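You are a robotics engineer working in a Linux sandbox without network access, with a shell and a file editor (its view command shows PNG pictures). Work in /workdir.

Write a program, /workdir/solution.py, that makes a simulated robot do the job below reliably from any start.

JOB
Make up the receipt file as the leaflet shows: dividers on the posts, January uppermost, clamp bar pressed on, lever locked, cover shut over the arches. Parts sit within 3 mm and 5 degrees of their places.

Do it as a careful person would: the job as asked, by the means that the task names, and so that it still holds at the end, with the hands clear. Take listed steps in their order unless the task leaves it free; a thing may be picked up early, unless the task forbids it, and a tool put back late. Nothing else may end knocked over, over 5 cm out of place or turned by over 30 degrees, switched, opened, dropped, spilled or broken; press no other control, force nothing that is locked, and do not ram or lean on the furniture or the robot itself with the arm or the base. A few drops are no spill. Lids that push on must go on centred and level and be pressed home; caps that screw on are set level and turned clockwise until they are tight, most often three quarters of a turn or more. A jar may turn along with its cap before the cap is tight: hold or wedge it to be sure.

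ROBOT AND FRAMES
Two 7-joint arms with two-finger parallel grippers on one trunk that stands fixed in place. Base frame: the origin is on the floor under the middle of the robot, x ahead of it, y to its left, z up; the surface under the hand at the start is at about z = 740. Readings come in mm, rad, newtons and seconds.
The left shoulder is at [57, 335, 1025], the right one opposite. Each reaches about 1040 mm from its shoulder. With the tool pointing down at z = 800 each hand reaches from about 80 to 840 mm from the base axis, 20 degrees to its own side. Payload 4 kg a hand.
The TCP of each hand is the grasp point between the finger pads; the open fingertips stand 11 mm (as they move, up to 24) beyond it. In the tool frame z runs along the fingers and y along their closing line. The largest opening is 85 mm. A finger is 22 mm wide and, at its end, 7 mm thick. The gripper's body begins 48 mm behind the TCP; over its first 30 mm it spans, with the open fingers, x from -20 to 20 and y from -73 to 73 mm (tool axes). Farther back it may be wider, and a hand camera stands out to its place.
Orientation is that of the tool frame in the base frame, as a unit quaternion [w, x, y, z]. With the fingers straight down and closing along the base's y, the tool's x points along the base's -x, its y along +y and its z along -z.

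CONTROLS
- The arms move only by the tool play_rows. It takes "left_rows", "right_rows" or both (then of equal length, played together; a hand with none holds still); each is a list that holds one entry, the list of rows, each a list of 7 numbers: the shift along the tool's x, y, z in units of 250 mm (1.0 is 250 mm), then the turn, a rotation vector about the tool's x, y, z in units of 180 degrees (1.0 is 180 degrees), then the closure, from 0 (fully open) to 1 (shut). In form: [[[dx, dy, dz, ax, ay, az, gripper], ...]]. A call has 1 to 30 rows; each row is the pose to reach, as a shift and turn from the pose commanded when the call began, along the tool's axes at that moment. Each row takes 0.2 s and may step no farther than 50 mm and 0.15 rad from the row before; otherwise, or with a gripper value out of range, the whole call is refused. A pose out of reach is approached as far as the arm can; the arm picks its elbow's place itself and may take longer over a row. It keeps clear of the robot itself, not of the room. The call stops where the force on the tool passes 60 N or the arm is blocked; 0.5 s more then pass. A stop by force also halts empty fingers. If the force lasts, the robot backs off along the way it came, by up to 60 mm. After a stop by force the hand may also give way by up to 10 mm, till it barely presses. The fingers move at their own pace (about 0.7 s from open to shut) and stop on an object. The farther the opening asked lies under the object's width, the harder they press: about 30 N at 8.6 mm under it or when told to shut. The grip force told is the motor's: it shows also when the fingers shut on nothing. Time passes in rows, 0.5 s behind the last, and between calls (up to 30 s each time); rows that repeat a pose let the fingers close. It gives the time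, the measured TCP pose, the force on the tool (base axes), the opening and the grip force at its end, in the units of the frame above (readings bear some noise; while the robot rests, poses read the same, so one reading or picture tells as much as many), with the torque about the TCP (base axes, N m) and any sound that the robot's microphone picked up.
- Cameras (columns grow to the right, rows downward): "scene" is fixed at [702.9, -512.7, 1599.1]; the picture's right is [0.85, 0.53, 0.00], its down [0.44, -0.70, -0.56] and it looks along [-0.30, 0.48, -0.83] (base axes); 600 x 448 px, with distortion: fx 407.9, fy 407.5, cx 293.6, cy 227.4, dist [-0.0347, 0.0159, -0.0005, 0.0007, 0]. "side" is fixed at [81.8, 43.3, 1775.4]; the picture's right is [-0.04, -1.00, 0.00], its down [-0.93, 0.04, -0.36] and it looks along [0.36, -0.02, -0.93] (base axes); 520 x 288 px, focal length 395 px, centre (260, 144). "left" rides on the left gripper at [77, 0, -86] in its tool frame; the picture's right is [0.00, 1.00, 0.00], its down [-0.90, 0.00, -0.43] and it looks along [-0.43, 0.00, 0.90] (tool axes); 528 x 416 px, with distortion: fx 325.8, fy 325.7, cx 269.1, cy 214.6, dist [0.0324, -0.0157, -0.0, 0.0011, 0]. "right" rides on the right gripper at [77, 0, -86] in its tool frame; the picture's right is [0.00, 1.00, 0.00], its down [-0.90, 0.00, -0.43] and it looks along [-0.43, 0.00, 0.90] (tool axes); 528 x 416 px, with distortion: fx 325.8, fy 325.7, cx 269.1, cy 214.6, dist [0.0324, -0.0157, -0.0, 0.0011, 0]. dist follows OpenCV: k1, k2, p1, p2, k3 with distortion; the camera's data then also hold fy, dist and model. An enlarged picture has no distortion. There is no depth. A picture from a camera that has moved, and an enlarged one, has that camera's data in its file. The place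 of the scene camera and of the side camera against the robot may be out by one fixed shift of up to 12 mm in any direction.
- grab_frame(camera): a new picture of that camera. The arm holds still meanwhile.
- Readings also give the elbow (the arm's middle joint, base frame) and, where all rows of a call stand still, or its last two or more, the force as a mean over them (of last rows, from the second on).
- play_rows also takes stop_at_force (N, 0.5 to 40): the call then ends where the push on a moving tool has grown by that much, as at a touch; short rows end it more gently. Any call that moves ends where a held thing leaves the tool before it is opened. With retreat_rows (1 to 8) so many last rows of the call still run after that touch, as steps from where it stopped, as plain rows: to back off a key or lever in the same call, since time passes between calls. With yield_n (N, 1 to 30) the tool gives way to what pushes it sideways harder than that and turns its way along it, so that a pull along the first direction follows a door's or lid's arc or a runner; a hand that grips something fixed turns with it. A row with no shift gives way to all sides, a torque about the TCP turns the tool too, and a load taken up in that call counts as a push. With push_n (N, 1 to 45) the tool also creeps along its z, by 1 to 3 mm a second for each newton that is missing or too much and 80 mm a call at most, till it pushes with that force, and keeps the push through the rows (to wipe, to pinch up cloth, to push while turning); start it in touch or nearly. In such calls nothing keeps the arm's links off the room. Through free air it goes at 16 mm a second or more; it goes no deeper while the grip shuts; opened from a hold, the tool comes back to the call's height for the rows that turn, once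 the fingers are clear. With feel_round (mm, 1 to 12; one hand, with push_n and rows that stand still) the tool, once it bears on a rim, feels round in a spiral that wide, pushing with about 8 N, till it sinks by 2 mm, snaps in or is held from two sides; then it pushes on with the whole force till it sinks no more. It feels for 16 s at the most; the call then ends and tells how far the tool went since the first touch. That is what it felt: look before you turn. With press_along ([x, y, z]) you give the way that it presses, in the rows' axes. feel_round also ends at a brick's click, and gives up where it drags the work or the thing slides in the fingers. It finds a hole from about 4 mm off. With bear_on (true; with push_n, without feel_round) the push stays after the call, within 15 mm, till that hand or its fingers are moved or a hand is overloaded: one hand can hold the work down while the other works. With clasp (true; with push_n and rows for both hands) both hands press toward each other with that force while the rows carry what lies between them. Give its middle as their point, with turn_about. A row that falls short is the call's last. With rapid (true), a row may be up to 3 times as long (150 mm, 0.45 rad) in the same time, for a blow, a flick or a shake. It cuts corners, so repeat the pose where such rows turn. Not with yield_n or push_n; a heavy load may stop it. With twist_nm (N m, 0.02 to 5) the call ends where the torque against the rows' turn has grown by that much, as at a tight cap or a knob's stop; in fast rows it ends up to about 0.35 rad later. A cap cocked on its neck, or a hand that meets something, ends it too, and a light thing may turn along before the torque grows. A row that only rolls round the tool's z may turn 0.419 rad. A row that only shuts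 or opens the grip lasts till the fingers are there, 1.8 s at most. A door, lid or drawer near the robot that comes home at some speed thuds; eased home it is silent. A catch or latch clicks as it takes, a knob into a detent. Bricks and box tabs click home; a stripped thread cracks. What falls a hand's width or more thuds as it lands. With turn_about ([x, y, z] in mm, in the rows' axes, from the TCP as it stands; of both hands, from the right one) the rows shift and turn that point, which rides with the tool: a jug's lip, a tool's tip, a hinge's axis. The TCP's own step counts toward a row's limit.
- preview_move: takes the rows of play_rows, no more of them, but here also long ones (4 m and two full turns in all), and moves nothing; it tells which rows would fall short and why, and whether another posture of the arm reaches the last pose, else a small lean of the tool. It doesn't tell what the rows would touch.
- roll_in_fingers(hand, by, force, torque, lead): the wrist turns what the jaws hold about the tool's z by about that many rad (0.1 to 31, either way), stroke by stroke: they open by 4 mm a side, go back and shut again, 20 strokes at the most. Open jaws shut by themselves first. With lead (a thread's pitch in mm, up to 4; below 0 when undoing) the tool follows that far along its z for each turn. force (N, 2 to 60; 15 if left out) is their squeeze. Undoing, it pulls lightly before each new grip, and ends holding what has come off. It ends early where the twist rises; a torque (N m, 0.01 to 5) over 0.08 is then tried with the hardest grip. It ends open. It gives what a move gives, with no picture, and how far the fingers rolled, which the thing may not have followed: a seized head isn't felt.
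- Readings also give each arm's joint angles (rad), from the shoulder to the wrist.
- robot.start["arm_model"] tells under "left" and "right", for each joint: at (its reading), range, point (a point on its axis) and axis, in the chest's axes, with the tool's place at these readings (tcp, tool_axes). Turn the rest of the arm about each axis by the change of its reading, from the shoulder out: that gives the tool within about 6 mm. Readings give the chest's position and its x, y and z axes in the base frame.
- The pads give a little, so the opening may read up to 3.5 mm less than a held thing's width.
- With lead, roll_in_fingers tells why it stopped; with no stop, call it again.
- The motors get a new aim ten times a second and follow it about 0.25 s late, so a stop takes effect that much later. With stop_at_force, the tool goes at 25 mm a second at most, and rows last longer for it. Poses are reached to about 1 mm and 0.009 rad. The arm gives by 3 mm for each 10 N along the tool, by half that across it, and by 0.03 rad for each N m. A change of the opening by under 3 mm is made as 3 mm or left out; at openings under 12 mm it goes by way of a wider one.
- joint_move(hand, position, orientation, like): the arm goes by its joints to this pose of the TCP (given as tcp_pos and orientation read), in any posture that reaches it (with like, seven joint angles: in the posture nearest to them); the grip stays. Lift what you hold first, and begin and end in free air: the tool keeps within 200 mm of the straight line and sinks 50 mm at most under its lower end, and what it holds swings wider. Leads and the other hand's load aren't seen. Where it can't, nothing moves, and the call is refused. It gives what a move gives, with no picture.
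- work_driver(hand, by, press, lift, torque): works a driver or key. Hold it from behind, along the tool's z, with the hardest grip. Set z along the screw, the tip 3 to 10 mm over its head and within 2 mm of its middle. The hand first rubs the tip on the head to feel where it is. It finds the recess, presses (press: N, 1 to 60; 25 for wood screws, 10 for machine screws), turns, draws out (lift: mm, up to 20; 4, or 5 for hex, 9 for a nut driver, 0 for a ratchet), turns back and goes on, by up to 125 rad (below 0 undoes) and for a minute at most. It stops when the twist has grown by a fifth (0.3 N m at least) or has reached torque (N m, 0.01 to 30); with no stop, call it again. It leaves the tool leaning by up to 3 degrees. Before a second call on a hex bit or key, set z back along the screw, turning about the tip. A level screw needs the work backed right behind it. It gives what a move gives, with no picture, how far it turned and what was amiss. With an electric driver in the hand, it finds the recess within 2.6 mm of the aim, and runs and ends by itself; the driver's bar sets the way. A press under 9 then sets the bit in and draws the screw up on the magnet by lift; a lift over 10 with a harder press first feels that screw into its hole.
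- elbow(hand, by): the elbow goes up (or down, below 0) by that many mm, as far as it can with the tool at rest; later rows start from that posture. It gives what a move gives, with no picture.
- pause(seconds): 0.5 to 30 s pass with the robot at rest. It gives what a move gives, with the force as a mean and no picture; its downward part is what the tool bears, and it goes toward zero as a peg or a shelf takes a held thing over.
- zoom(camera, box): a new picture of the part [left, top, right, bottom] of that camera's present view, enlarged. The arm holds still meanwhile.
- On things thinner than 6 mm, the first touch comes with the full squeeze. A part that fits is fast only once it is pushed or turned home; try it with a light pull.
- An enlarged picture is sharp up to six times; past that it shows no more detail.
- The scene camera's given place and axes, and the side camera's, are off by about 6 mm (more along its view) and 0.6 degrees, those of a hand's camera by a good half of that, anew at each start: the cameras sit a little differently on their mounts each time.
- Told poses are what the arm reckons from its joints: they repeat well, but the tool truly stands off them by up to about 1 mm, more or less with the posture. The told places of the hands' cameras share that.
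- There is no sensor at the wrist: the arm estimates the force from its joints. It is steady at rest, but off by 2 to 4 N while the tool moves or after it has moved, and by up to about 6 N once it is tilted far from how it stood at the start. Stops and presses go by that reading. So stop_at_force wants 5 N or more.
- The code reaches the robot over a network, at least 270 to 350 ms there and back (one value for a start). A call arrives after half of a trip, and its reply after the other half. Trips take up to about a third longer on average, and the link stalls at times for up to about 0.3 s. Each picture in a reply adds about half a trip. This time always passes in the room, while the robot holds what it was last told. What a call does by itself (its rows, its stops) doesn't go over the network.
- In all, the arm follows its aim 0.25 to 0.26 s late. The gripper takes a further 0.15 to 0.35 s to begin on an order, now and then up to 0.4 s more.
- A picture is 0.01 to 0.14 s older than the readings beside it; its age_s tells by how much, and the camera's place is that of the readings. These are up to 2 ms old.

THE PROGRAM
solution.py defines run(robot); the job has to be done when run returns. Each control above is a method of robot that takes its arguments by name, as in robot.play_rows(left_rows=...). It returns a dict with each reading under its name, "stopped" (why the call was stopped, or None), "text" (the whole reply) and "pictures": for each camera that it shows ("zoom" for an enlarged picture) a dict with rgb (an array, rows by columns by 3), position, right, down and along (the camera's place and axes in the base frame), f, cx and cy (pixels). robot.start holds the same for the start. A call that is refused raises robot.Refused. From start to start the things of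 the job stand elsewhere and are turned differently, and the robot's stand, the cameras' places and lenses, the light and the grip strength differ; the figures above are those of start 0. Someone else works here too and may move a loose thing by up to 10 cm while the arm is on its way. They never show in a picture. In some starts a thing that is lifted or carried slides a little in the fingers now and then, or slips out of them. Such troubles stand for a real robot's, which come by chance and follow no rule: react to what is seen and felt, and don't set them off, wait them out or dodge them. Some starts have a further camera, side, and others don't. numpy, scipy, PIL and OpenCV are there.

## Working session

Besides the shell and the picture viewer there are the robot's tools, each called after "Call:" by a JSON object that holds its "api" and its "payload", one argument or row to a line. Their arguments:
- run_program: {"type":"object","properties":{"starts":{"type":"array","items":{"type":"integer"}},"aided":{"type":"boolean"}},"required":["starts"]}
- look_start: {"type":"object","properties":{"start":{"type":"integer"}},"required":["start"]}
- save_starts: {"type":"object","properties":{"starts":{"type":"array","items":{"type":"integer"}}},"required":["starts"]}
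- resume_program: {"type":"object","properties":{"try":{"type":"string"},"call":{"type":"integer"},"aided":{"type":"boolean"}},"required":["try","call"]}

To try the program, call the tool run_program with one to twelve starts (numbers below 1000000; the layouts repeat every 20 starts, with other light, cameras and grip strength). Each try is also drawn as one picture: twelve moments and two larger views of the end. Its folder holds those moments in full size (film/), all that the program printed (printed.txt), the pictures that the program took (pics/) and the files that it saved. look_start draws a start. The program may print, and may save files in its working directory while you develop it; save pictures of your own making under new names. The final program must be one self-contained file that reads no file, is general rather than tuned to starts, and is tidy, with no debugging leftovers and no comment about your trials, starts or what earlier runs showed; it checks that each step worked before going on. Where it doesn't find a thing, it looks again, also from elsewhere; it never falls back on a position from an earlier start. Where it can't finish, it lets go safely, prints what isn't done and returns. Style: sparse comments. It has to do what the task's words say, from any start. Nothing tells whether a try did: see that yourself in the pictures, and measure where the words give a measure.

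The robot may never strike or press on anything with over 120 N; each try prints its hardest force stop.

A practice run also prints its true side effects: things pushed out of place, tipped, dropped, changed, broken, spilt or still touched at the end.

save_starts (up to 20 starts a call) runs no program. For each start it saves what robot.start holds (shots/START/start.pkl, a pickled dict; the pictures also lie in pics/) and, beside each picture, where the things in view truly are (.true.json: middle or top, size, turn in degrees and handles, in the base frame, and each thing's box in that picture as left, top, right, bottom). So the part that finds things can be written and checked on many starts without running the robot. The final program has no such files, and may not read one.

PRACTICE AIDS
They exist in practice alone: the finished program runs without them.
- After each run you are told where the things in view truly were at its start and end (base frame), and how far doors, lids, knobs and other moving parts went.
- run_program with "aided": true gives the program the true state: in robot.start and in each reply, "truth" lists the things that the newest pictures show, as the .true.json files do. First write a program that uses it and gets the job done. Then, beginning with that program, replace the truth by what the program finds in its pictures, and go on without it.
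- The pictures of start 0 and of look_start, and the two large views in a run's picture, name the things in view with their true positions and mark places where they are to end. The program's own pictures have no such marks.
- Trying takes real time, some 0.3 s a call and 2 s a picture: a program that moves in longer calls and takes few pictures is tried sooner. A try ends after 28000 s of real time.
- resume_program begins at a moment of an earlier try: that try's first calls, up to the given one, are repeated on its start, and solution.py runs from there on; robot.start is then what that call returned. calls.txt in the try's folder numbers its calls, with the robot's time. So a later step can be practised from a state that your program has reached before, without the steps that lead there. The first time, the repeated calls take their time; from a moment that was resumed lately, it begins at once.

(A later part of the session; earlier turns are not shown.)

View /workdir/tmp/sides.png

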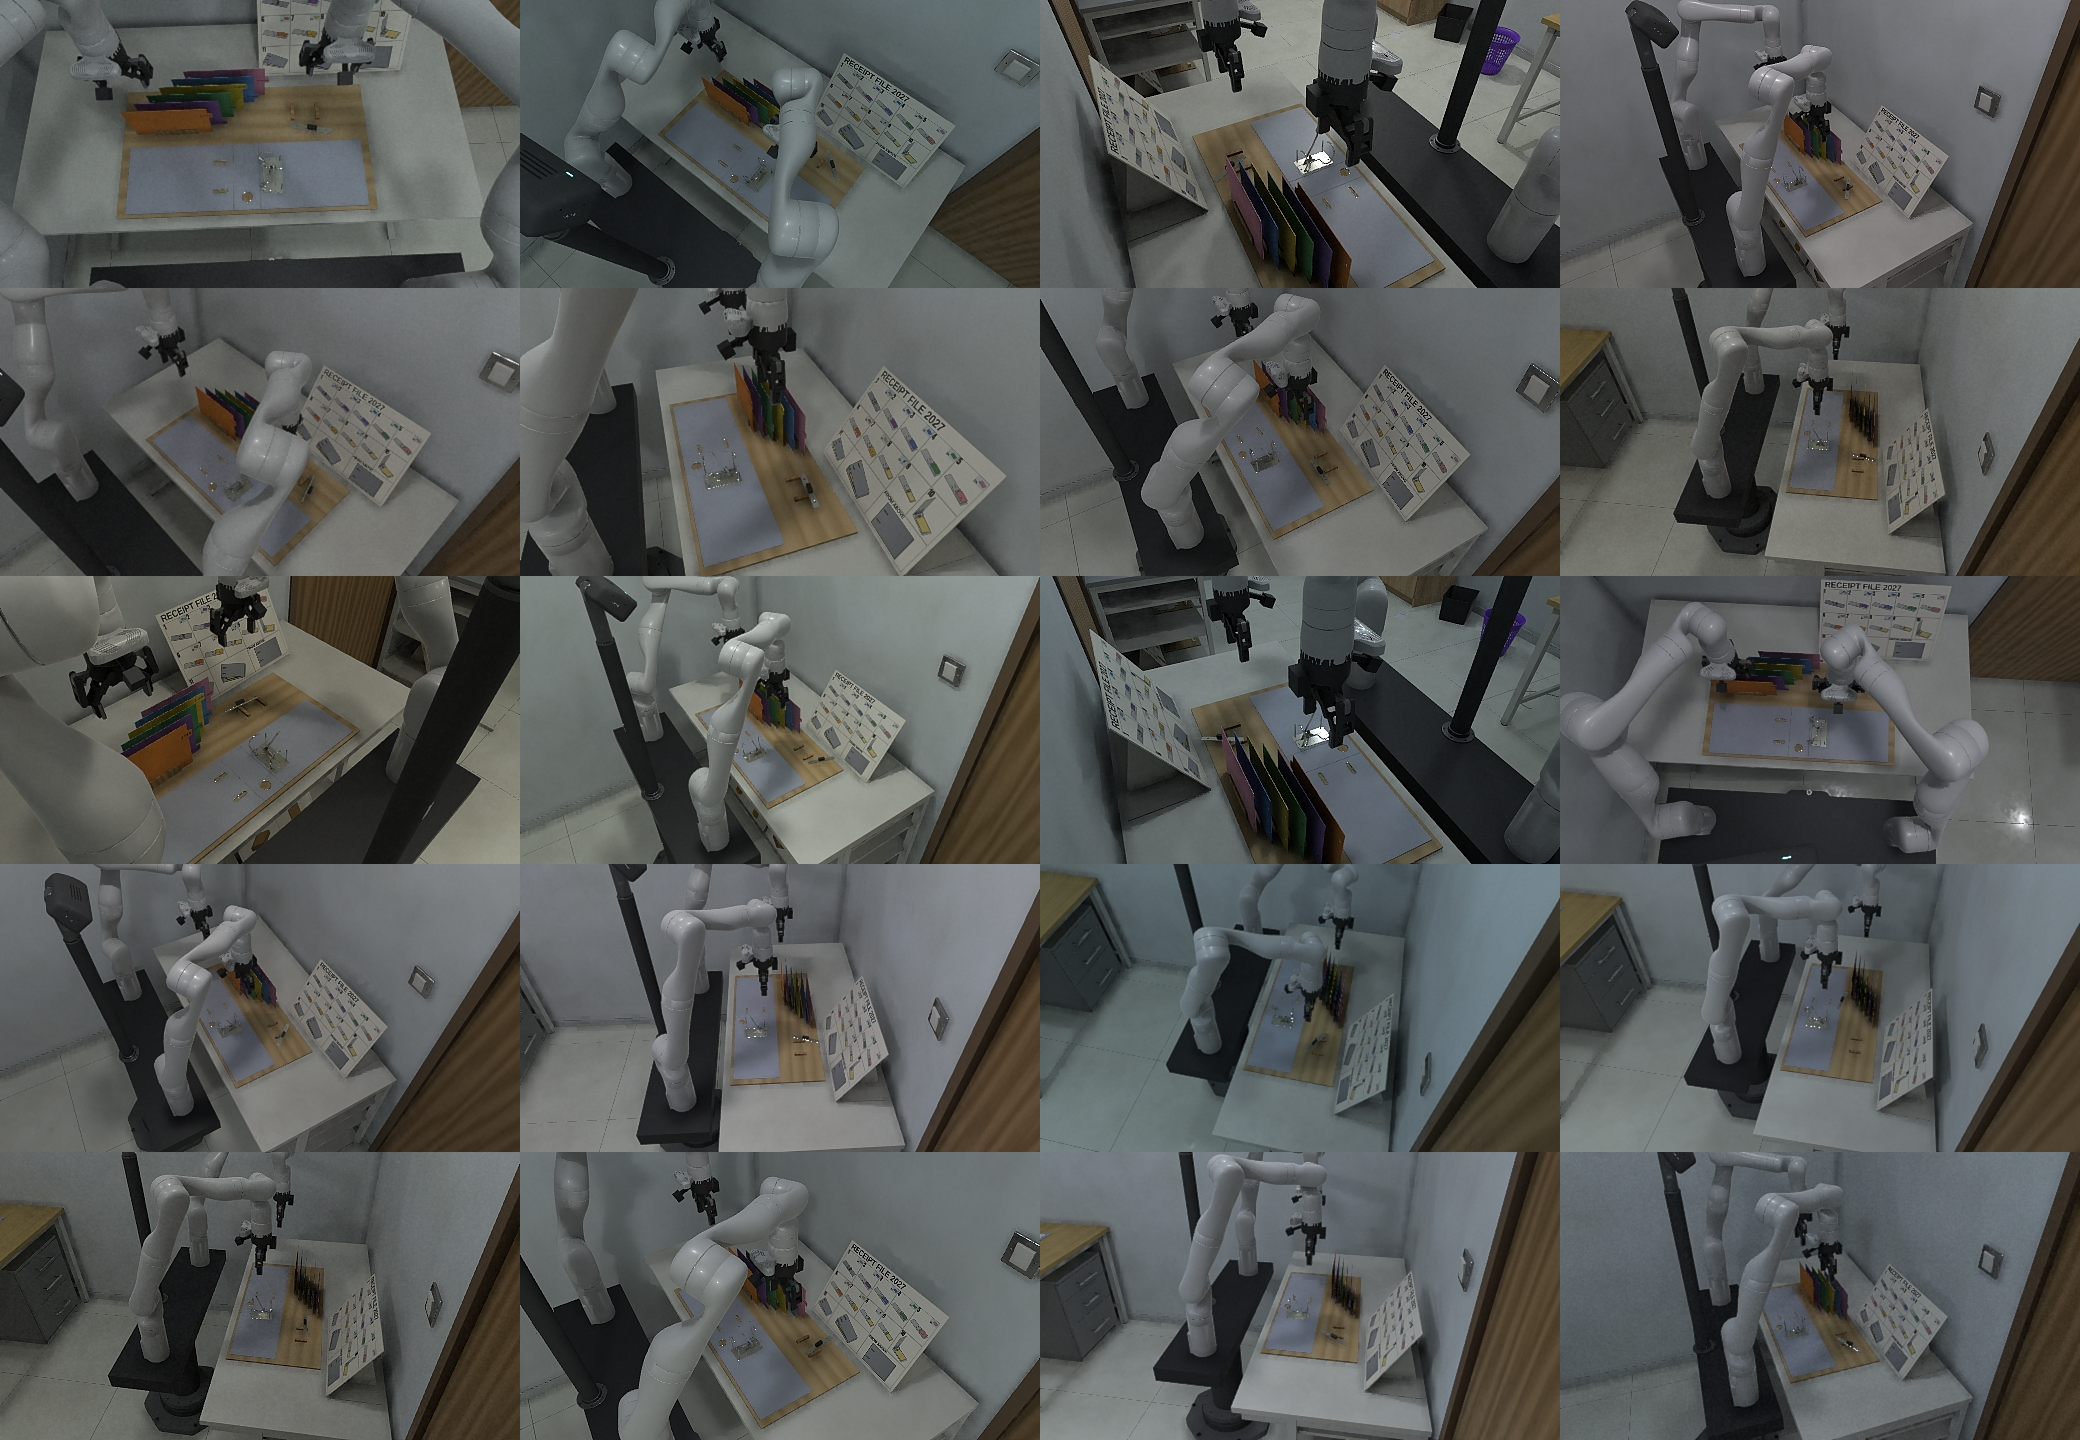

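View /workdir/tmp/scenes.png

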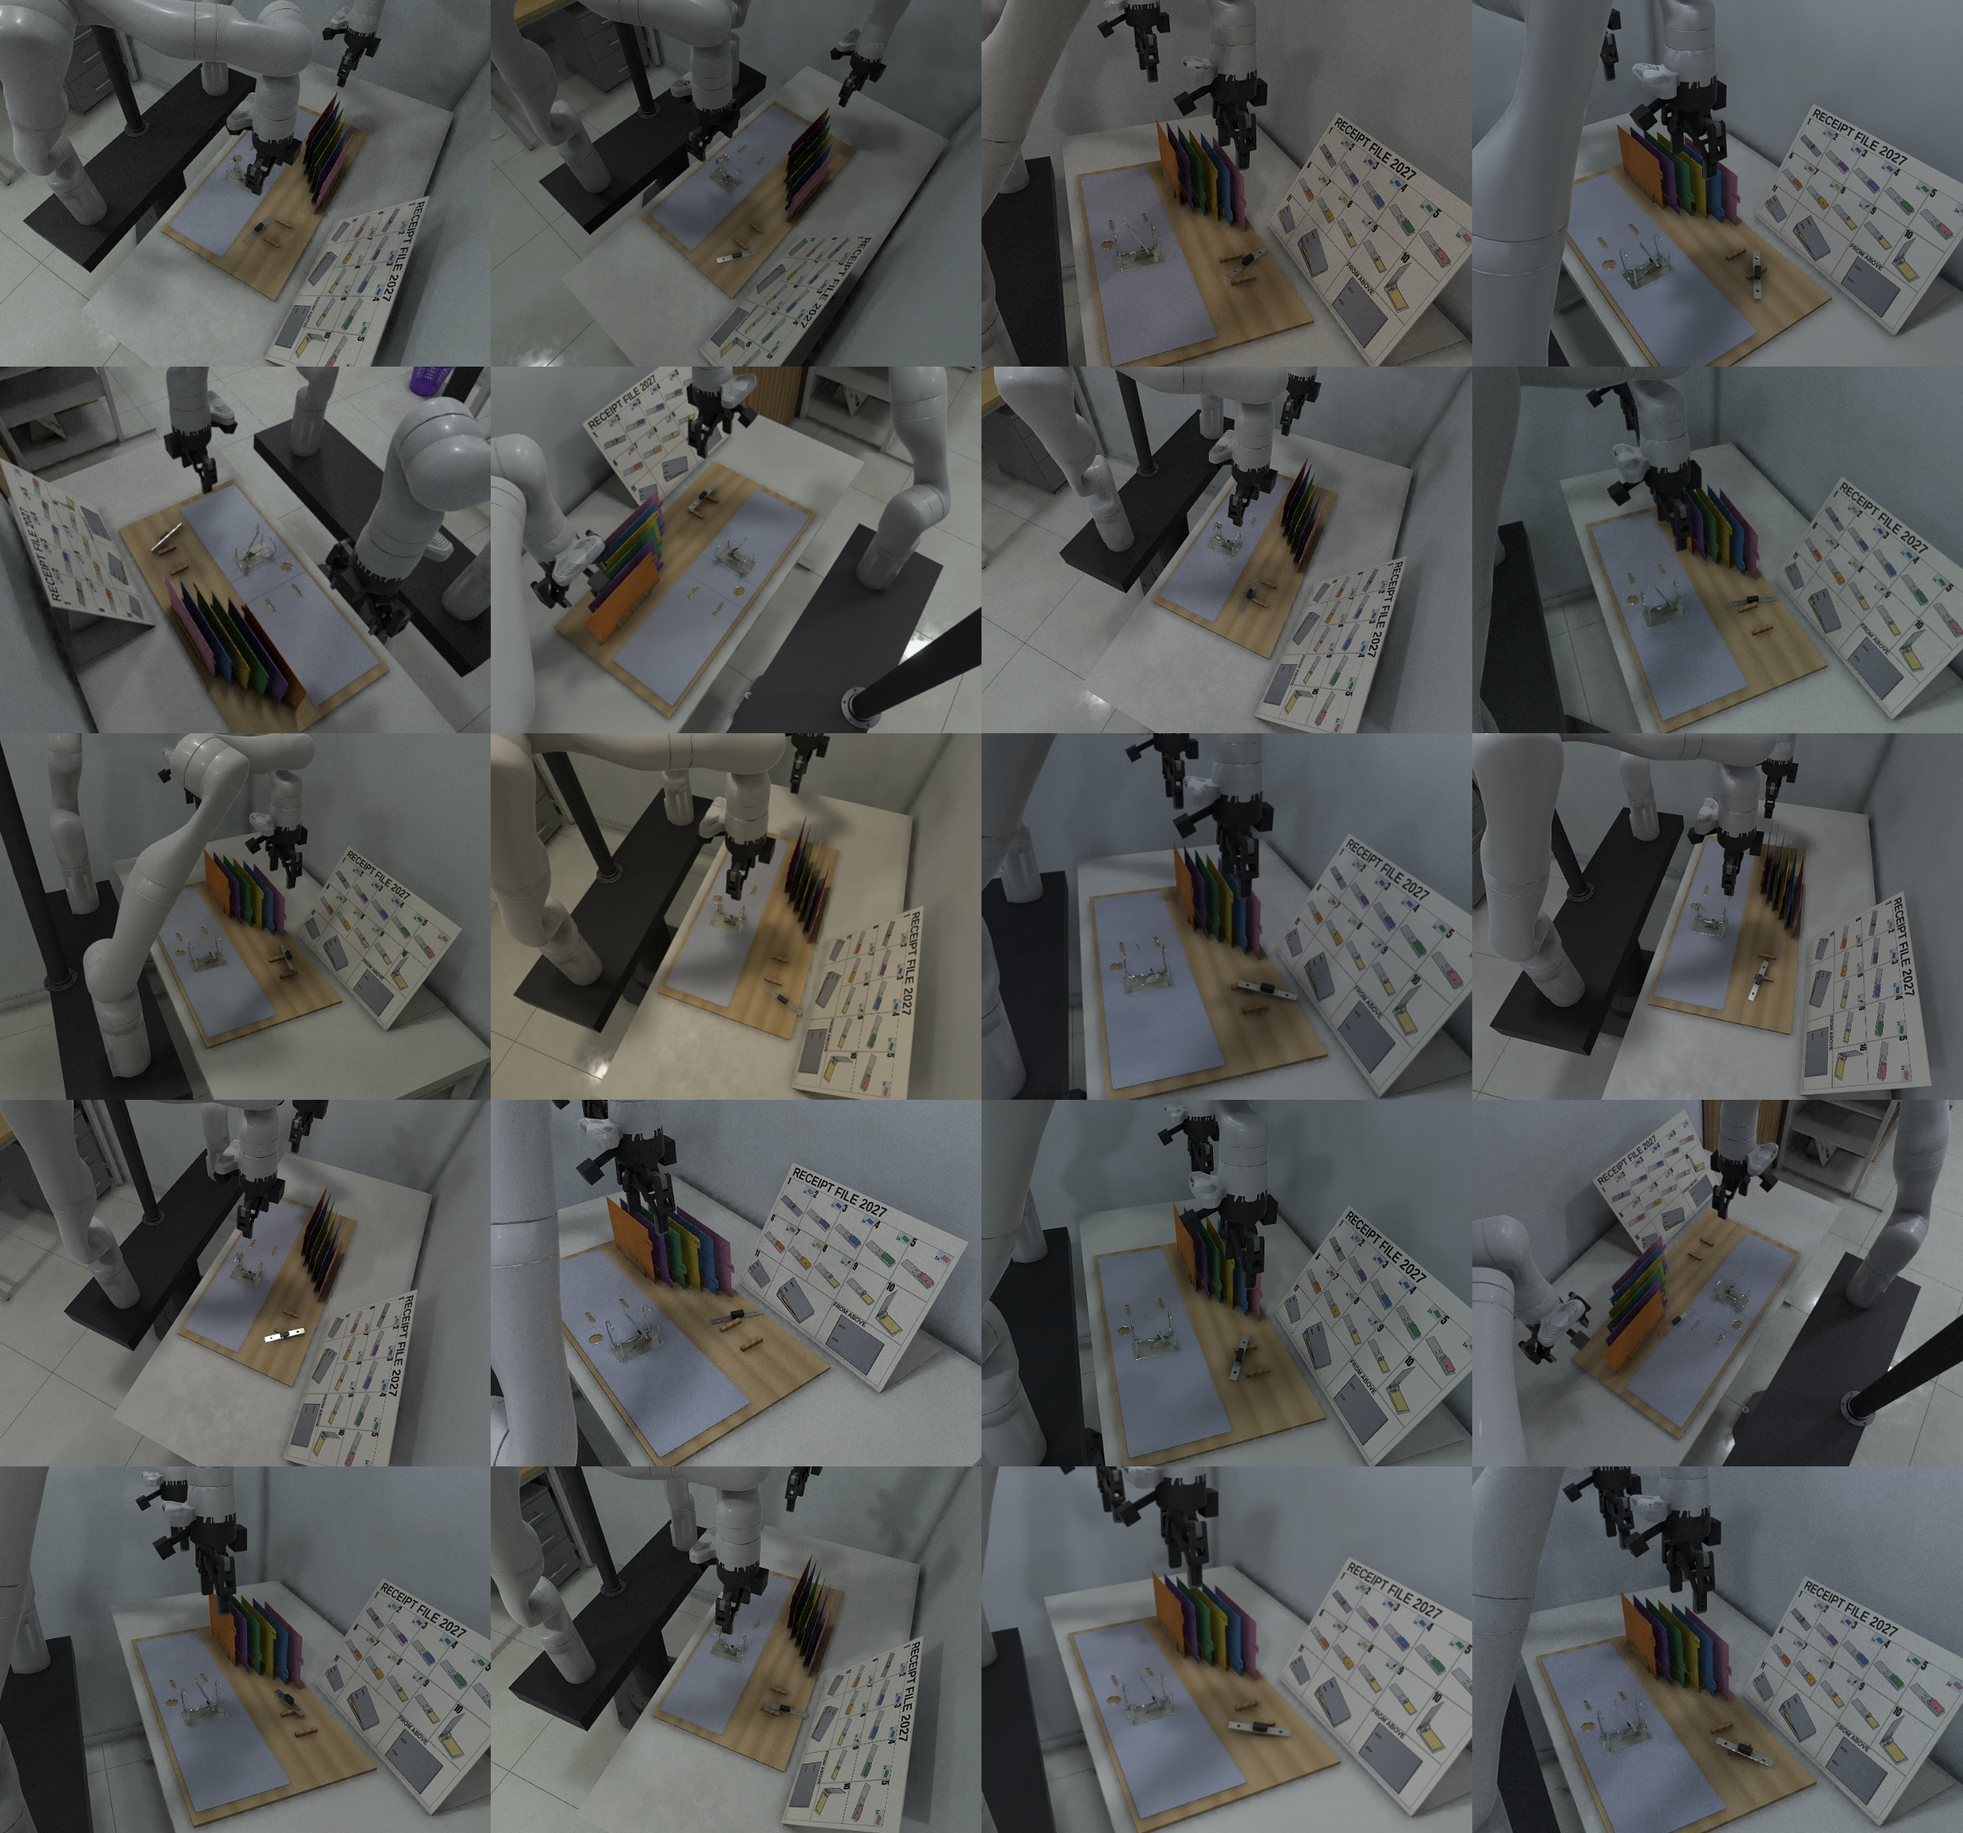

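```bash
cd /workdir; python3 -c "
import json,glob
for s in range(20):
    T={}
    for f in glob.glob(f'shots/{s}/pics/*.true.json'):
        for t in json.load(open(f))['things']: T[t['name']]=t
    g=lambda n:(T[n]['centre'],T[n].get('yaw')) if n in T else None
    print(s,'board',g('filing board'),T['filing board']['size'],'file',g('receipt file'),T['receipt file']['size'],'bar',g('clamp bar'),'leaf',g('receipt file leaflet'))
    print('    ',[(n.split()[0],t['centre'][:2],t['yaw'],t['tilt']) for n,t in sorted(T.items(),key=lambda a:a[1]['centre'][0]) if 'divider' in n], T['receipt file lever']['now'])
"
```

```text
0 board ([465.0, 70.0, 758.0], -90.0) [680.0, 370.0, 36.0] file ([382.0, -107.0, 774.0], -90.0) [281.0, 185.0, 53.0] bar ([513.0, -116.0, 756.0], 168.0) leaf ([787.0, -186.0, 873.0], -89.0)
     [('orange', [513.0, 260.0], -90.0, 91), ('purple', [535.0, 230.0], -90.0, 91), ('green', [557.0, 200.0], -90.0, 91), ('yellow', [579.0, 170.0], -90.0, 91), ('blue', [601.0, 140.0], -90.0, 91), ('pink', [623.0, 110.0], -90.0, 91)] 68.0
1 board ([465.0, 20.0, 758.0], -90.0) [680.0, 370.0, 36.0] file ([382.0, -157.0, 774.0], -90.0) [281.0, 185.0, 53.0] bar ([583.0, -220.0, 756.0], -36.0) leaf ([771.0, -261.0, 873.0], -92.0)
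     [('orange', [513.0, 210.0], -90.0, 91), ('purple', [535.0, 180.0], -90.0, 91), ('green', [557.0, 150.0], -90.0, 91), ('yellow', [579.0, 120.0], -90.0, 91), ('blue', [601.0, 90.0], -90.0, 91), ('pink', [623.0, 60.0], -90.0, 91)] 68.0
2 board ([415.0, -30.0, 758.0], -90.0) [680.0, 370.0, 36.0] file ([332.0, -207.0, 774.0], -90.0) [281.0, 185.0, 53.0] bar ([544.0, -187.0, 756.0], -62.0) leaf ([736.0, -285.0, 873.0], -90.0)
     [('orange', [463.0, 160.0], -90.0, 91), ('purple', [485.0, 130.0], -90.0, 91), ('green', [507.0, 100.0], -90.0, 91), ('yellow', [529.0, 70.0], -90.0, 91), ('blue', [551.0, 40.0], -90.0, 91), ('pink', [573.0, 10.0], -90.0, 91)] 68.0
3 board ([465.0, 20.0, 758.0], -90.0) [680.0, 370.0, 36.0] file ([382.0, -157.0, 774.0], -90.0) [281.0, 185.0, 53.0] bar ([559.0, -193.0, 765.0], 143.0) leaf ([779.0, -244.0, 873.0], -92.0)
     [('orange', [513.0, 210.0], -90.0, 91), ('purple', [535.0, 180.0], -90.0, 91), ('green', [557.0, 150.0], -90.0, 91), ('yellow', [579.0, 120.0], -90.0, 91), ('blue', [601.0, 90.0], -90.0, 91), ('pink', [623.0, 60.0], -90.0, 91)] 68.0
4 board ([515.0, 20.0, 758.0], -90.0) [680.0, 370.0, 36.0] file ([432.0, -157.0, 774.0], -90.0) [281.0, 185.0, 53.0] bar ([600.0, -224.0, 755.0], 110.0) leaf ([823.0, -221.0, 873.0], -91.0)
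     [('orange', [563.0, 210.0], -90.0, 91), ('purple', [585.0, 180.0], -90.0, 91), ('green', [607.0, 150.0], -90.0, 91), ('yellow', [629.0, 120.0], -90.0, 91), ('blue', [651.0, 90.0], -90.0, 91), ('pink', [673.0, 60.0], -90.0, 91)] 68.0
5 board ([465.0, -80.0, 758.0], -90.0) [680.0, 370.0, 36.0] file ([382.0, -257.0, 774.0], -90.0) [281.0, 185.0, 53.0] bar ([585.0, -273.0, 766.0], 177.0) leaf ([780.0, -343.0, 873.0], -91.0)
     [('orange', [513.0, 110.0], -90.0, 91), ('purple', [535.0, 80.0], -90.0, 91), ('green', [557.0, 50.0], -90.0, 91), ('yellow', [579.0, 20.0], -90.0, 91), ('blue', [601.0, -10.0], -90.0, 91), ('pink', [623.0, -40.0], -90.0, 91)] 68.0
6 board ([465.0, -130.0, 758.0], -90.0) [680.0, 370.0, 36.0] file ([382.0, -307.0, 774.0], -90.0) [281.0, 185.0, 53.0] bar ([527.0, -323.0, 756.0], -179.0) leaf ([776.0, -408.0, 873.0], -93.0)
     [('orange', [513.0, 60.0], -90.0, 91), ('purple', [535.0, 30.0], -90.0, 91), ('green', [557.0, 0.0], -90.0, 91), ('yellow', [579.0, -30.0], -90.0, 91), ('blue', [601.0, -60.0], -90.0, 91), ('pink', [623.0, -90.0], -90.0, 91)] 68.0
7 board ([515.0, 20.0, 758.0], -90.0) [680.0, 370.0, 36.0] file ([432.0, -157.0, 774.0], -90.0) [281.0, 185.0, 53.0] bar ([635.0, -100.0, 756.0], 76.0) leaf None
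     [('orange', [563.0, 210.0], -90.0, 91), ('purple', [585.0, 180.0], -90.0, 91), ('green', [607.0, 150.0], -90.0, 91), ('yellow', [629.0, 120.0], -90.0, 91), ('blue', [651.0, 90.0], -90.0, 91), ('pink', [673.0, 60.0], -90.0, 91)] 68.0
8 board ([415.0, -30.0, 758.0], -90.0) [680.0, 370.0, 36.0] file ([332.0, -207.0, 774.0], -90.0) [281.0, 185.0, 53.0] bar ([545.0, -175.0, 764.0], 163.0) leaf ([730.0, -281.0, 873.0], -88.0)
     [('orange', [463.0, 160.0], -90.0, 91), ('purple', [485.0, 130.0], -90.0, 91), ('green', [507.0, 100.0], -90.0, 91), ('yellow', [529.0, 70.0], -90.0, 91), ('blue', [551.0, 40.0], -90.0, 91), ('pink', [573.0, 10.0], -90.0, 91)] 68.0
9 board ([465.0, 20.0, 758.0], -90.0) [680.0, 370.0, 36.0] file ([382.0, -157.0, 774.0], -90.0) [281.0, 185.0, 53.0] bar ([603.0, -228.0, 756.0], -107.0) leaf ([777.0, -215.0, 873.0], -90.0)
     [('orange', [513.0, 210.0], -90.0, 91), ('purple', [535.0, 180.0], -90.0, 91), ('green', [557.0, 150.0], -90.0, 91), ('yellow', [579.0, 120.0], -90.0, 91), ('blue', [601.0, 90.0], -90.0, 91), ('pink', [623.0, 60.0], -90.0, 91)] 68.0
10 board ([415.0, -80.0, 758.0], -90.0) [680.0, 370.0, 36.0] file ([332.0, -257.0, 774.0], -90.0) [281.0, 185.0, 53.0] bar ([554.0, -246.0, 762.0], -123.0) leaf ([728.0, -308.0, 873.0], -89.0)
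     [('orange', [463.0, 110.0], -90.0, 91), ('purple', [485.0, 80.0], -90.0, 91), ('green', [507.0, 50.0], -90.0, 91), ('yellow', [529.0, 20.0], -90.0, 91), ('blue', [551.0, -10.0], -90.0, 91), ('pink', [573.0, -40.0], -90.0, 91)] 68.0
11 board ([465.0, 20.0, 758.0], -90.0) [680.0, 370.0, 36.0] file ([382.0, -157.0, 774.0], -90.0) [281.0, 185.0, 53.0] bar ([551.0, -198.0, 765.0], 168.0) leaf ([778.0, -242.0, 873.0], -90.0)
     [('orange', [513.0, 210.0], -90.0, 91), ('purple', [535.0, 180.0], -90.0, 91), ('green', [557.0, 150.0], -90.0, 91), ('yellow', [579.0, 120.0], -90.0, 91), ('blue', [601.0, 90.0], -90.0, 91), ('pink', [623.0, 60.0], -90.0, 91)] 68.0
12 board ([465.0, -30.0, 758.0], -90.0) [680.0, 370.0, 36.0] file ([382.0, -207.0, 774.0], -90.0) [281.0, 185.0, 53.0] bar ([575.0, -243.0, 766.0], 128.0) leaf None
     [('orange', [513.0, 160.0], -90.0, 91), ('purple', [535.0, 130.0], -90.0, 91), ('green', [557.0, 100.0], -90.0, 91), ('yellow', [579.0, 70.0], -90.0, 91), ('blue', [601.0, 40.0], -90.0, 91), ('pink', [623.0, 10.0], -90.0, 91)] 68.0
13 board ([415.0, 70.0, 758.0], -90.0) [680.0, 370.0, 36.0] file ([332.0, -107.0, 774.0], -90.0) [281.0, 185.0, 53.0] bar ([545.0, -49.0, 756.0], 70.0) leaf ([720.0, -158.0, 873.0], -90.0)
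     [('orange', [463.0, 260.0], -90.0, 91), ('purple', [485.0, 230.0], -90.0, 91), ('green', [507.0, 200.0], -90.0, 91), ('yellow', [529.0, 170.0], -90.0, 91), ('blue', [551.0, 140.0], -90.0, 91), ('pink', [573.0, 110.0], -90.0, 91)] 68.0
14 board ([415.0, -80.0, 758.0], -90.0) [680.0, 370.0, 36.0] file ([332.0, -257.0, 774.0], -90.0) [281.0, 185.0, 53.0] bar ([493.0, -239.0, 763.0], 148.0) leaf ([719.0, -323.0, 873.0], -90.0)
     [('orange', [463.0, 110.0], -90.0, 91), ('purple', [485.0, 80.0], -90.0, 91), ('green', [507.0, 50.0], -90.0, 91), ('yellow', [529.0, 20.0], -90.0, 91), ('blue', [551.0, -10.0], -90.0, 91), ('pink', [573.0, -40.0], -90.0, 91)] 68.0
15 board ([465.0, -30.0, 758.0], -90.0) [680.0, 370.0, 36.0] file ([382.0, -207.0, 774.0], -90.0) [281.0, 185.0, 53.0] bar ([474.0, 58.0, 759.0], -14.0) leaf ([774.0, -280.0, 873.0], -91.0)
     [('orange', [513.0, 160.0], -90.0, 91), ('purple', [535.0, 130.0], -90.0, 91), ('green', [557.0, 100.0], -90.0, 91), ('yellow', [579.0, 70.0], -90.0, 91), ('blue', [601.0, 40.0], -90.0, 91), ('pink', [623.0, 10.0], -90.0, 91)] 68.0
16 board ([515.0, 20.0, 758.0], -90.0) [680.0, 370.0, 36.0] file ([432.0, -157.0, 774.0], -90.0) [281.0, 185.0, 53.0] bar ([626.0, -81.0, 763.0], 4.0) leaf None
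     [('orange', [563.0, 210.0], -90.0, 91), ('purple', [585.0, 180.0], -90.0, 91), ('green', [607.0, 150.0], -90.0, 91), ('yellow', [629.0, 120.0], -90.0, 91), ('blue', [651.0, 90.0], -90.0, 91), ('pink', [673.0, 60.0], -90.0, 91)] 68.0
17 board ([515.0, -30.0, 758.0], -90.0) [680.0, 370.0, 36.0] file ([432.0, -207.0, 774.0], -90.0) [281.0, 185.0, 53.0] bar ([648.0, -213.0, 756.0], -82.0) leaf ([825.0, -270.0, 873.0], -90.0)
     [('orange', [563.0, 160.0], -90.0, 91), ('purple', [585.0, 130.0], -90.0, 91), ('green', [607.0, 100.0], -90.0, 91), ('yellow', [629.0, 70.0], -90.0, 91), ('blue', [651.0, 40.0], -90.0, 91), ('pink', [673.0, 10.0], -90.0, 91)] 68.0
18 board ([465.0, 20.0, 758.0], -90.0) [680.0, 370.0, 36.0] file ([382.0, -157.0, 774.0], -90.0) [281.0, 185.0, 53.0] bar ([552.0, -197.0, 764.0], -120.0) leaf ([775.0, -255.0, 873.0], -91.0)
     [('orange', [513.0, 210.0], -90.0, 91), ('purple', [535.0, 180.0], -90.0, 91), ('green', [557.0, 150.0], -90.0, 91), ('yellow', [579.0, 120.0], -90.0, 91), ('blue', [601.0, 90.0], -90.0, 91), ('pink', [623.0, 60.0], -90.0, 91)] 68.0
19 board ([415.0, 20.0, 758.0], -90.0) [680.0, 370.0, 36.0] file ([332.0, -157.0, 774.0], -90.0) [281.0, 185.0, 53.0] bar ([517.0, -203.0, 764.0], 35.0) leaf ([720.0, -233.0, 873.0], -88.0)
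     [('orange', [463.0, 210.0], -90.0, 91), ('purple', [485.0, 180.0], -90.0, 91), ('green', [507.0, 150.0], -90.0, 91), ('yellow', [529.0, 120.0], -90.0, 91), ('blue', [551.0, 90.0], -90.0, 91), ('pink', [573.0, 60.0], -90.0, 91)] 68.0
```

```bash
cd /workdir; cat > lib.py <<'EOF'
import numpy as np, cv2, pickle
from scipy.spatial.transform import Rotation as Rot
from PIL import Image

def quat_R(q):
    return Rot.from_quat([q[1], q[2], q[3], q[0]]).as_matrix()
def R_quat(R):
    q = Rot.from_matrix(R).as_quat()
    return [q[3], q[0], q[1], q[2]]
def rot(axis, deg):
    a = np.asarray(axis, float)
    return Rot.from_rotvec(a / np.linalg.norm(a) * np.radians(deg)).as_matrix()
X, Y, Z = np.eye(3)
DOWN = np.diag([-1.0, 1.0, -1.0])
CAM = np.array([77.0, 0, -86])
CAM_ALONG = np.array([-0.4308, 0, 0.9025])

class Arm:
    def __init__(s, robot, hand):
        s.robot, s.hand = robot, hand
        s.read(robot.start); s.p, s.R = s.mp.copy(), s.mR.copy()
        s.grip = float(np.clip(1 - s.width / 85, 0, 1)) if s.width > 3 else 1.0
    def read(s, r):
        h = s.hand
        s.last = r
        if h + '_tcp_pos' not in r: return
        s.mp = np.array(r[h + '_tcp_pos'], float); s.mR = quat_R(r[h + '_orientation'])
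        s.force = np.array(r[h + '_force']); s.moment=np.array(r[h + '_moment']); s.width = r[h + '_width']; s.q=r.get(h+'_joint angles')
    def sync(s):
        s.p, s.R = s.mp.copy(), s.mR.copy()
    def play(s, poses, **kw):
        for i in range(0, len(poses), 30):
            part = poses[i:i + 30]
            rows = [[*(s.R.T @ (p - s.p) / 250), *(Rot.from_matrix(s.R.T @ R).as_rotvec() / np.pi), g] for p, R, g in part]
            r = s.robot.play_rows(**{s.hand + '_rows': [[[float(v) for v in w] for w in rows]]}, **kw)
            s.read(r)
            s.p, s.R, s.grip = part[-1]
            if r['stopped']:
                s.sync(); print('stopped', r['stopped']); break
        return r
    def path(s, way, step=40, turn=0.13):
        p0, R0, g = s.p, s.R, s.grip
        out = []
        for w in way:
            p1 = p0 if w[0] is None else np.asarray(w[0], float); R1 = R0 if len(w) < 2 or w[1] is None else w[1]
            if len(w) > 2 and w[2] is not None: g = w[2]
            rv = Rot.from_matrix(R0.T @ R1).as_rotvec()
            n = int(max(1, np.ceil(np.linalg.norm(p1 - p0) / step), np.ceil(np.linalg.norm(rv) / turn)))
            out += [(p0 + (p1 - p0) * k / n, R0 @ Rot.from_rotvec(rv * k / n).as_matrix(), g) for k in range(1, n + 1)]
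            p0, R0 = p1, R1
        return out
    def go(s, p=None, R=None, g=None, step=40, turn=0.13, hold=1, **kw):
        P = s.path([(p, R, g)], step, turn)
        return s.play(P + [P[-1]] * hold, **kw)
    def joint(s, p, R, like=None):
        kw = {} if like is None else {'like': list(like)}
        r = s.robot.joint_move(hand=s.hand, position=[float(v) for v in p], orientation=[float(v) for v in R_quat(R)], **kw)
        s.read(r); s.p, s.R = np.array(p, float), R
        if r['stopped']: s.sync(); print('stopped', r['stopped'])
        return r
    def info(s, tag=''):
        print(tag, s.hand, 't', s.last.get('clock'), 'cmd', s.p.round(1), 'meas', s.mp.round(1), 'dR', np.degrees(Rot.from_matrix(s.mR @ s.R.T).as_rotvec()).round(2), 'F', s.force, 'M', s.moment, 'w', s.width, 'q', s.q)

def look_pose(target, R, dist):
    return np.asarray(target, float) - R @ (CAM + CAM_ALONG * dist)

def save(name, pic):
    Image.fromarray(pic['rgb']).save(name + '.png')
    pickle.dump(pic, open(name + '.pkl', 'wb'))
EOF
cat > mk.sh <<'EOF'
#!/bin/bash
cat lib.py "$@" > solution.py
EOF
chmod +x mk.sh
cat > e1.py <<'EOF'

def run(robot):
    L, Rr = Arm(robot, 'left'), Arm(robot, 'right')
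    R = rot(Y, -20) @ DOWN
    r = Rr.go(look_pose([787, -186, 873], R, 400), R)
    print(r['text']); print(r.keys(), r['pictures'].keys())
    r = robot.grab_frame(camera='right'); save('leaf', r['pictures']['right']); print(r['text'])
    for i, b in enumerate([[90, 60, 270, 210], [260, 60, 440, 210], [90, 190, 270, 340], [260, 190, 440, 340]]):
        r = robot.zoom(camera='right', box=b); save(f'leaf{i}', r['pictures']['zoom'])
    print(r['text']); print({k: v for k, v in r['pictures']['zoom'].items() if k != 'rgb'}, r['pictures']['zoom']['rgb'].shape)
    for i, (yaw, tilt) in enumerate([(0, 0), (90, -25), (0, 25), (-60,-25)]):
        R = rot(Z, yaw) @ rot(Y, tilt) @ DOWN
        Rr.go(look_pose([382, 10, 780], R, 280), R); Rr.info()
        r = robot.grab_frame(camera='right'); save(f'mech{i}', r['pictures']['right'])
        r = robot.zoom(camera='right', box=[170, 135, 370, 295]); save(f'mechz{i}', r['pictures']['zoom'])
EOF
./mk.sh e1.py
```

```text
(no output)
```

Call:
{"api": "run_program", "payload": {
  "starts": [0],
  "aided": true
}}

```text
start 0: the program ran to its end; ended at 23 s after 18 calls; force stops 0; side effects: none; picture: runs/003_start0/film.png
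truly, at the start (base frame, mm): purple divider middle [535.0, 230.0, 822.0], turned -90.0 degrees; blue divider middle [601.0, 140.0, 822.0], turned -90.0 degrees; green divider middle [557.0, 200.0, 822.0], turned -90.0 degrees; pink divider middle [623.0, 110.0, 822.0], turned -90.0 degrees; orange divider middle [513.0, 260.0, 822.0], turned -90.0 degrees; yellow divider middle [579.0, 170.0, 822.0], turned -90.0 degrees; clamp bar middle [513.0, -116.0, 756.0], turned 168.0 degrees; receipt file lever middle [383.0, -6.0, 812.0], turned to 68.0 degrees (shut 0.0, open 68.0); receipt file front board middle [382.0, 248.0, 749.0], turned to -0.0 degrees (shut 101.0, open 0.0); receipt file middle [382.0, -107.0, 774.0], turned -90.0 degrees; receipt file arches middle [382.0, 23.0, 787.0], turned to 24.0 degrees (shut 0.0, open 25.0); receipt file leaflet middle [787.0, -186.0, 873.0], turned -89.0 degrees; receipt file lower eyelet spring middle [380.0, 144.0, 750.0], slid to -0.0 (shut 0.0, open 2.0); filing board middle [465.0, 70.0, 758.0], turned -90.0 degrees; receipt file spine middle [386.0, 70.0, 749.0], turned to 0.0 degrees (shut 90.0, open 0.0)
truly, at the end (base frame, mm): purple divider middle [535.0, 230.0, 822.0], turned -90.0 degrees; blue divider middle [601.0, 140.0, 822.0], turned -90.0 degrees; green divider middle [557.0, 200.0, 822.0], turned -90.0 degrees; pink divider middle [623.0, 110.0, 822.0], turned -90.0 degrees; orange divider middle [513.0, 260.0, 822.0], turned -90.0 degrees; yellow divider middle [579.0, 170.0, 822.0], turned -90.0 degrees; clamp bar middle [513.0, -116.0, 756.0], turned 168.0 degrees; receipt file arches middle [382.0, 23.0, 787.0], turned to 24.0 degrees (shut 0.0, open 25.0); receipt file lever middle [383.0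, -6.0, 812.0], turned to 68.0 degrees (shut 0.0, open 68.0); receipt file lower eyelet spring middle [380.0, 144.0, 750.0], slid to -0.0 (shut 0.0, open 2.0); receipt file upper eyelet spring middle [384.0, 144.0, 750.0], slid to 0.0 (shut 0.0, open 2.0); receipt file spine middle [386.0, 70.0, 749.0], turned to 0.0 degrees (shut 90.0, open 0.0); receipt file front board middle [382.0, 248.0, 749.0], turned to -0.0 degrees (shut 101.0, open 0.0); filing board middle [465.0, 70.0, 758.0], turned -90.0 degrees; receipt file middle [382.0, -107.0, 774.0], turned -90.0 degrees
truly, parts that move: receipt file lever turns from 0 (shut) to 68 (open) degrees: 68 at the start, 68 to 68 on the way, 68 at the end; receipt file front board turns from 101 (shut) to 0 (open) degrees: -0 at the start, -0 to -0 on the way, -0 at the end; receipt file arches turns from 0 (shut) to 25 (open) degrees: 24 at the start, 24 to 24 on the way, 24 at the end; receipt file lower eyelet spring slides from 0 (shut) to 2 (open) mm: -0 at the start, -0 to -0 on the way, -0 at the end; receipt file spine turns from 90 (shut) to 0 (open) degrees: 0 at the start, 0 to 0 on the way, 0 at the end; receipt file upper eyelet spring slides from 0 (shut) to 2 (open) mm: 0 at the start, 0 to 0 on the way, 0 at the end
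clock: 1.5
left_tcp_pos: [533.6, 329.1, 996.3]
left_orientation: [0.0, 0.0, 1.0, 0.0]
left_force: [0.1, 0.8, -0.5]
left_moment: [-0.02, 0.12, -0.09]
left_width: 85.2
left_grip_force: 0.0
left_joint angles: [-0.565, 0.618, -0.981, 1.443, 0.515, 1.353, 2.702]
left_elbow: [258.1, 464.9, 1371.1]
right_tcp_pos: [603.3, -186.3, 1099.4]
right_orientation: [0.174, 0.0, 0.985, 0.0]
right_force: [-2.4, -0.3, 0.3]
right_moment: [-0.05, -0.18, 0.01]
right_width: 85.2
right_grip_force: 0.0
right_joint angles: [-0.059, 0.421, -0.6, 1.288, 0.414, 1.201, 2.587]
right_elbow: [228.1, -347.1, 1409.9]
right joints allow a turn about the tool's z of: [6.109, -0.524]
chest position: [-0.1, -0.0, 1024.8]
chest axes: [[1.0, 0.0, 0.0], [0.0, 1.0, 0.0], [0.0, 0.0, 1.0]]
dict_keys(['stopped', 'text', 'clock', 'left_tcp_pos', 'left_orientation', 'left_force', 'left_moment', 'left_width', 'left_grip_force', 'left_joint angles', 'left_elbow', 'right_tcp_pos', 'right_orientation', 'right_force', 'right_moment', 'right_width', 'right_grip_force', 'right_joint angles', 'right_elbow', "right joints allow a turn about the tool's z of", 'chest position', 'chest axes', 'truth', 'pictures']) dict_keys([])
taken
2.80 times; it has an f, cx and cy of its own
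{'position': array([ 501.5, -186.1, 1153.6]), 'right': array([-1.e-04,  1.e+00, -2.e-04]), 'down': array([7.014e-01, 1.000e-04, 7.128e-01]), 'along': array([ 7.128e-01, -1.000e-04, -7.014e-01]), 'f': 912.1, 'cx': 39.7, 'cy': 68.7, 'age_s': 0.041} (419, 528, 3)
 right t 7.5 cmd [338.4  10.  946.7] meas [337.8  10.  946.2] dR [-0.23 -0.23 -0.11] F [0.  0.8 0.4] M [-0.02  0.02  0.01] w 85.2 q [0.431, 0.497, -0.675, 1.667, 0.347, 1.101, 1.932]
 right t 12.7 cmd [ 382.  -100.   912.6] meas [ 382.2 -100.   912.2] dR [ 0.   -0.19  0.12] F [ 0.1  1.5 -2.2] M [0.12 0.17 0.06] w 85.2 q [-0.506, 1.319, -1.916, 2.079, 1.216, 1.302, 3.061]
 right t 17.7 cmd [412.9  10.  949.5] meas [412.7  10.4 948.8] dR [0.02 0.18 0.11] F [0.3 1.  0.8] M [-0.01 -0.04  0.08] w 85.2 q [0.152, 1.117, -1.347, 1.089, 0.654, 1.752, 1.904]
 right t 22.1 cmd [327.  105.3 912.6] meas [327.1 105.6 912.5] dR [ 0.04 -0.24 -0.06] F [-2.4 -1.5  1.1] M [ 0.2  -0.23  0.09] w 85.2 q [0.86, 0.925, -0.798, 1.189, 0.836, 1.665, 0.443]
```

```bash
cd /workdir; find runs/003_start0 | head -60; cat runs/003_start0/calls.txt; cat > mont.py <<'EOF'
import sys
from PIL import Image
out, cols, *fs = sys.argv[1:]
sc=1.0
if ':' in cols: cols,sc=cols.split(':'); sc=float(sc)
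cols=int(cols)
ims=[Image.open(f).convert('RGB') for f in fs]
ims=[i.resize((int(i.width*sc),int(i.height*sc)),Image.LANCZOS) for i in ims]
w=max(i.width for i in ims);h=max(i.height for i in ims)
W=Image.new('RGB',(w*cols,h*((len(ims)+cols-1)//cols)))
for k,i in enumerate(ims): W.paste(i,((k%cols)*w,(k//cols)*h))
W.save(out)
EOF
```

```text
runs/003_start0
runs/003_start0/leaf2.png
runs/003_start0/mech0.pkl
runs/003_start0/film
runs/003_start0/film/01_0s.png
runs/003_start0/film/11_23s.png
runs/003_start0/film/03_8s.png
runs/003_start0/film/06_18s.png
runs/003_start0/film/05_13s.png
runs/003_start0/film/00_0s.png
runs/003_start0/film/09_23s.png
runs/003_start0/film/10_23s.png
runs/003_start0/film/02_8s.png
runs/003_start0/film/04_13s.png
runs/003_start0/film/08_23s.png
runs/003_start0/film/07_18s.png
runs/003_start0/mech2.png
runs/003_start0/mechz1.png
runs/003_start0/calls.txt
runs/003_start0/leaf.png
runs/003_start0/solution.py
runs/003_start0/mech1.pkl
runs/003_start0/mech0.png
runs/003_start0/mech3.png
runs/003_start0/leaf1.png
runs/003_start0/leaf2.pkl
runs/003_start0/mechz3.pkl
runs/003_start0/mech1.png
runs/003_start0/mech3.pkl
runs/003_start0/leaf1.pkl
runs/003_start0/mechz0.pkl
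runs/003_start0/mech2.pkl
runs/003_start0/leaf0.png
runs/003_start0/mechz2.png
runs/003_start0/printed.txt
runs/003_start0/leaf3.png
runs/003_start0/leaf0.pkl
runs/003_start0/mechz3.png
runs/003_start0/pics
runs/003_start0/pics/021_zoom.png
runs/003_start0/pics/004_zoom.png
runs/003_start0/pics/000_scene.png
runs/003_start0/pics/003_zoom.json
runs/003_start0/pics/005_zoom.png
runs/003_start0/pics/000_left.json
runs/003_start0/pics/000_left.png
runs/003_start0/pics/018_zoom.png
runs/003_start0/pics/000_scene.json
runs/003_start0/pics/013_right.json
runs/003_start0/pics/010_zoom.json
runs/003_start0/pics/014_zoom.json
runs/003_start0/pics/009_right.json
runs/003_start0/pics/000_right.png
runs/003_start0/pics/014_zoom.png
runs/003_start0/pics/020_right.json
runs/003_start0/pics/002_right.png
runs/003_start0/pics/009_right.png
runs/003_start0/pics/002_right.json
runs/003_start0/pics/018_zoom.json
runs/003_start0/pics/017_right.json
1 1.5 s play_rows
2 1.8 s grab_frame
3 2.4 s zoom
4 3.0 s zoom
5 3.6 s zoom
6 4.2 s zoom
7 7.5 s play_rows
8 7.8 s grab_frame
9 8.4 s zoom
10 12.7 s play_rows
11 12.9 s grab_frame
12 13.6 s zoom
13 17.7 s play_rows
14 17.9 s grab_frame
15 18.6 s zoom
16 22.1 s play_rows
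17 22.4 s grab_frame
18 22.9 s zoom
```

```bash
cd /workdir; R=runs/003_start0; python3 mont.py tmp/a.png 2:1.5 $R/leaf0.png $R/leaf1.png $R/leaf2.png $R/leaf3.png; python3 mont.py tmp/b.png 2:1.5 $R/mechz?.png; python3 mont.py tmp/c.png 2 $R/mech?.png $R/leaf.png
```

```text
(no output)
```

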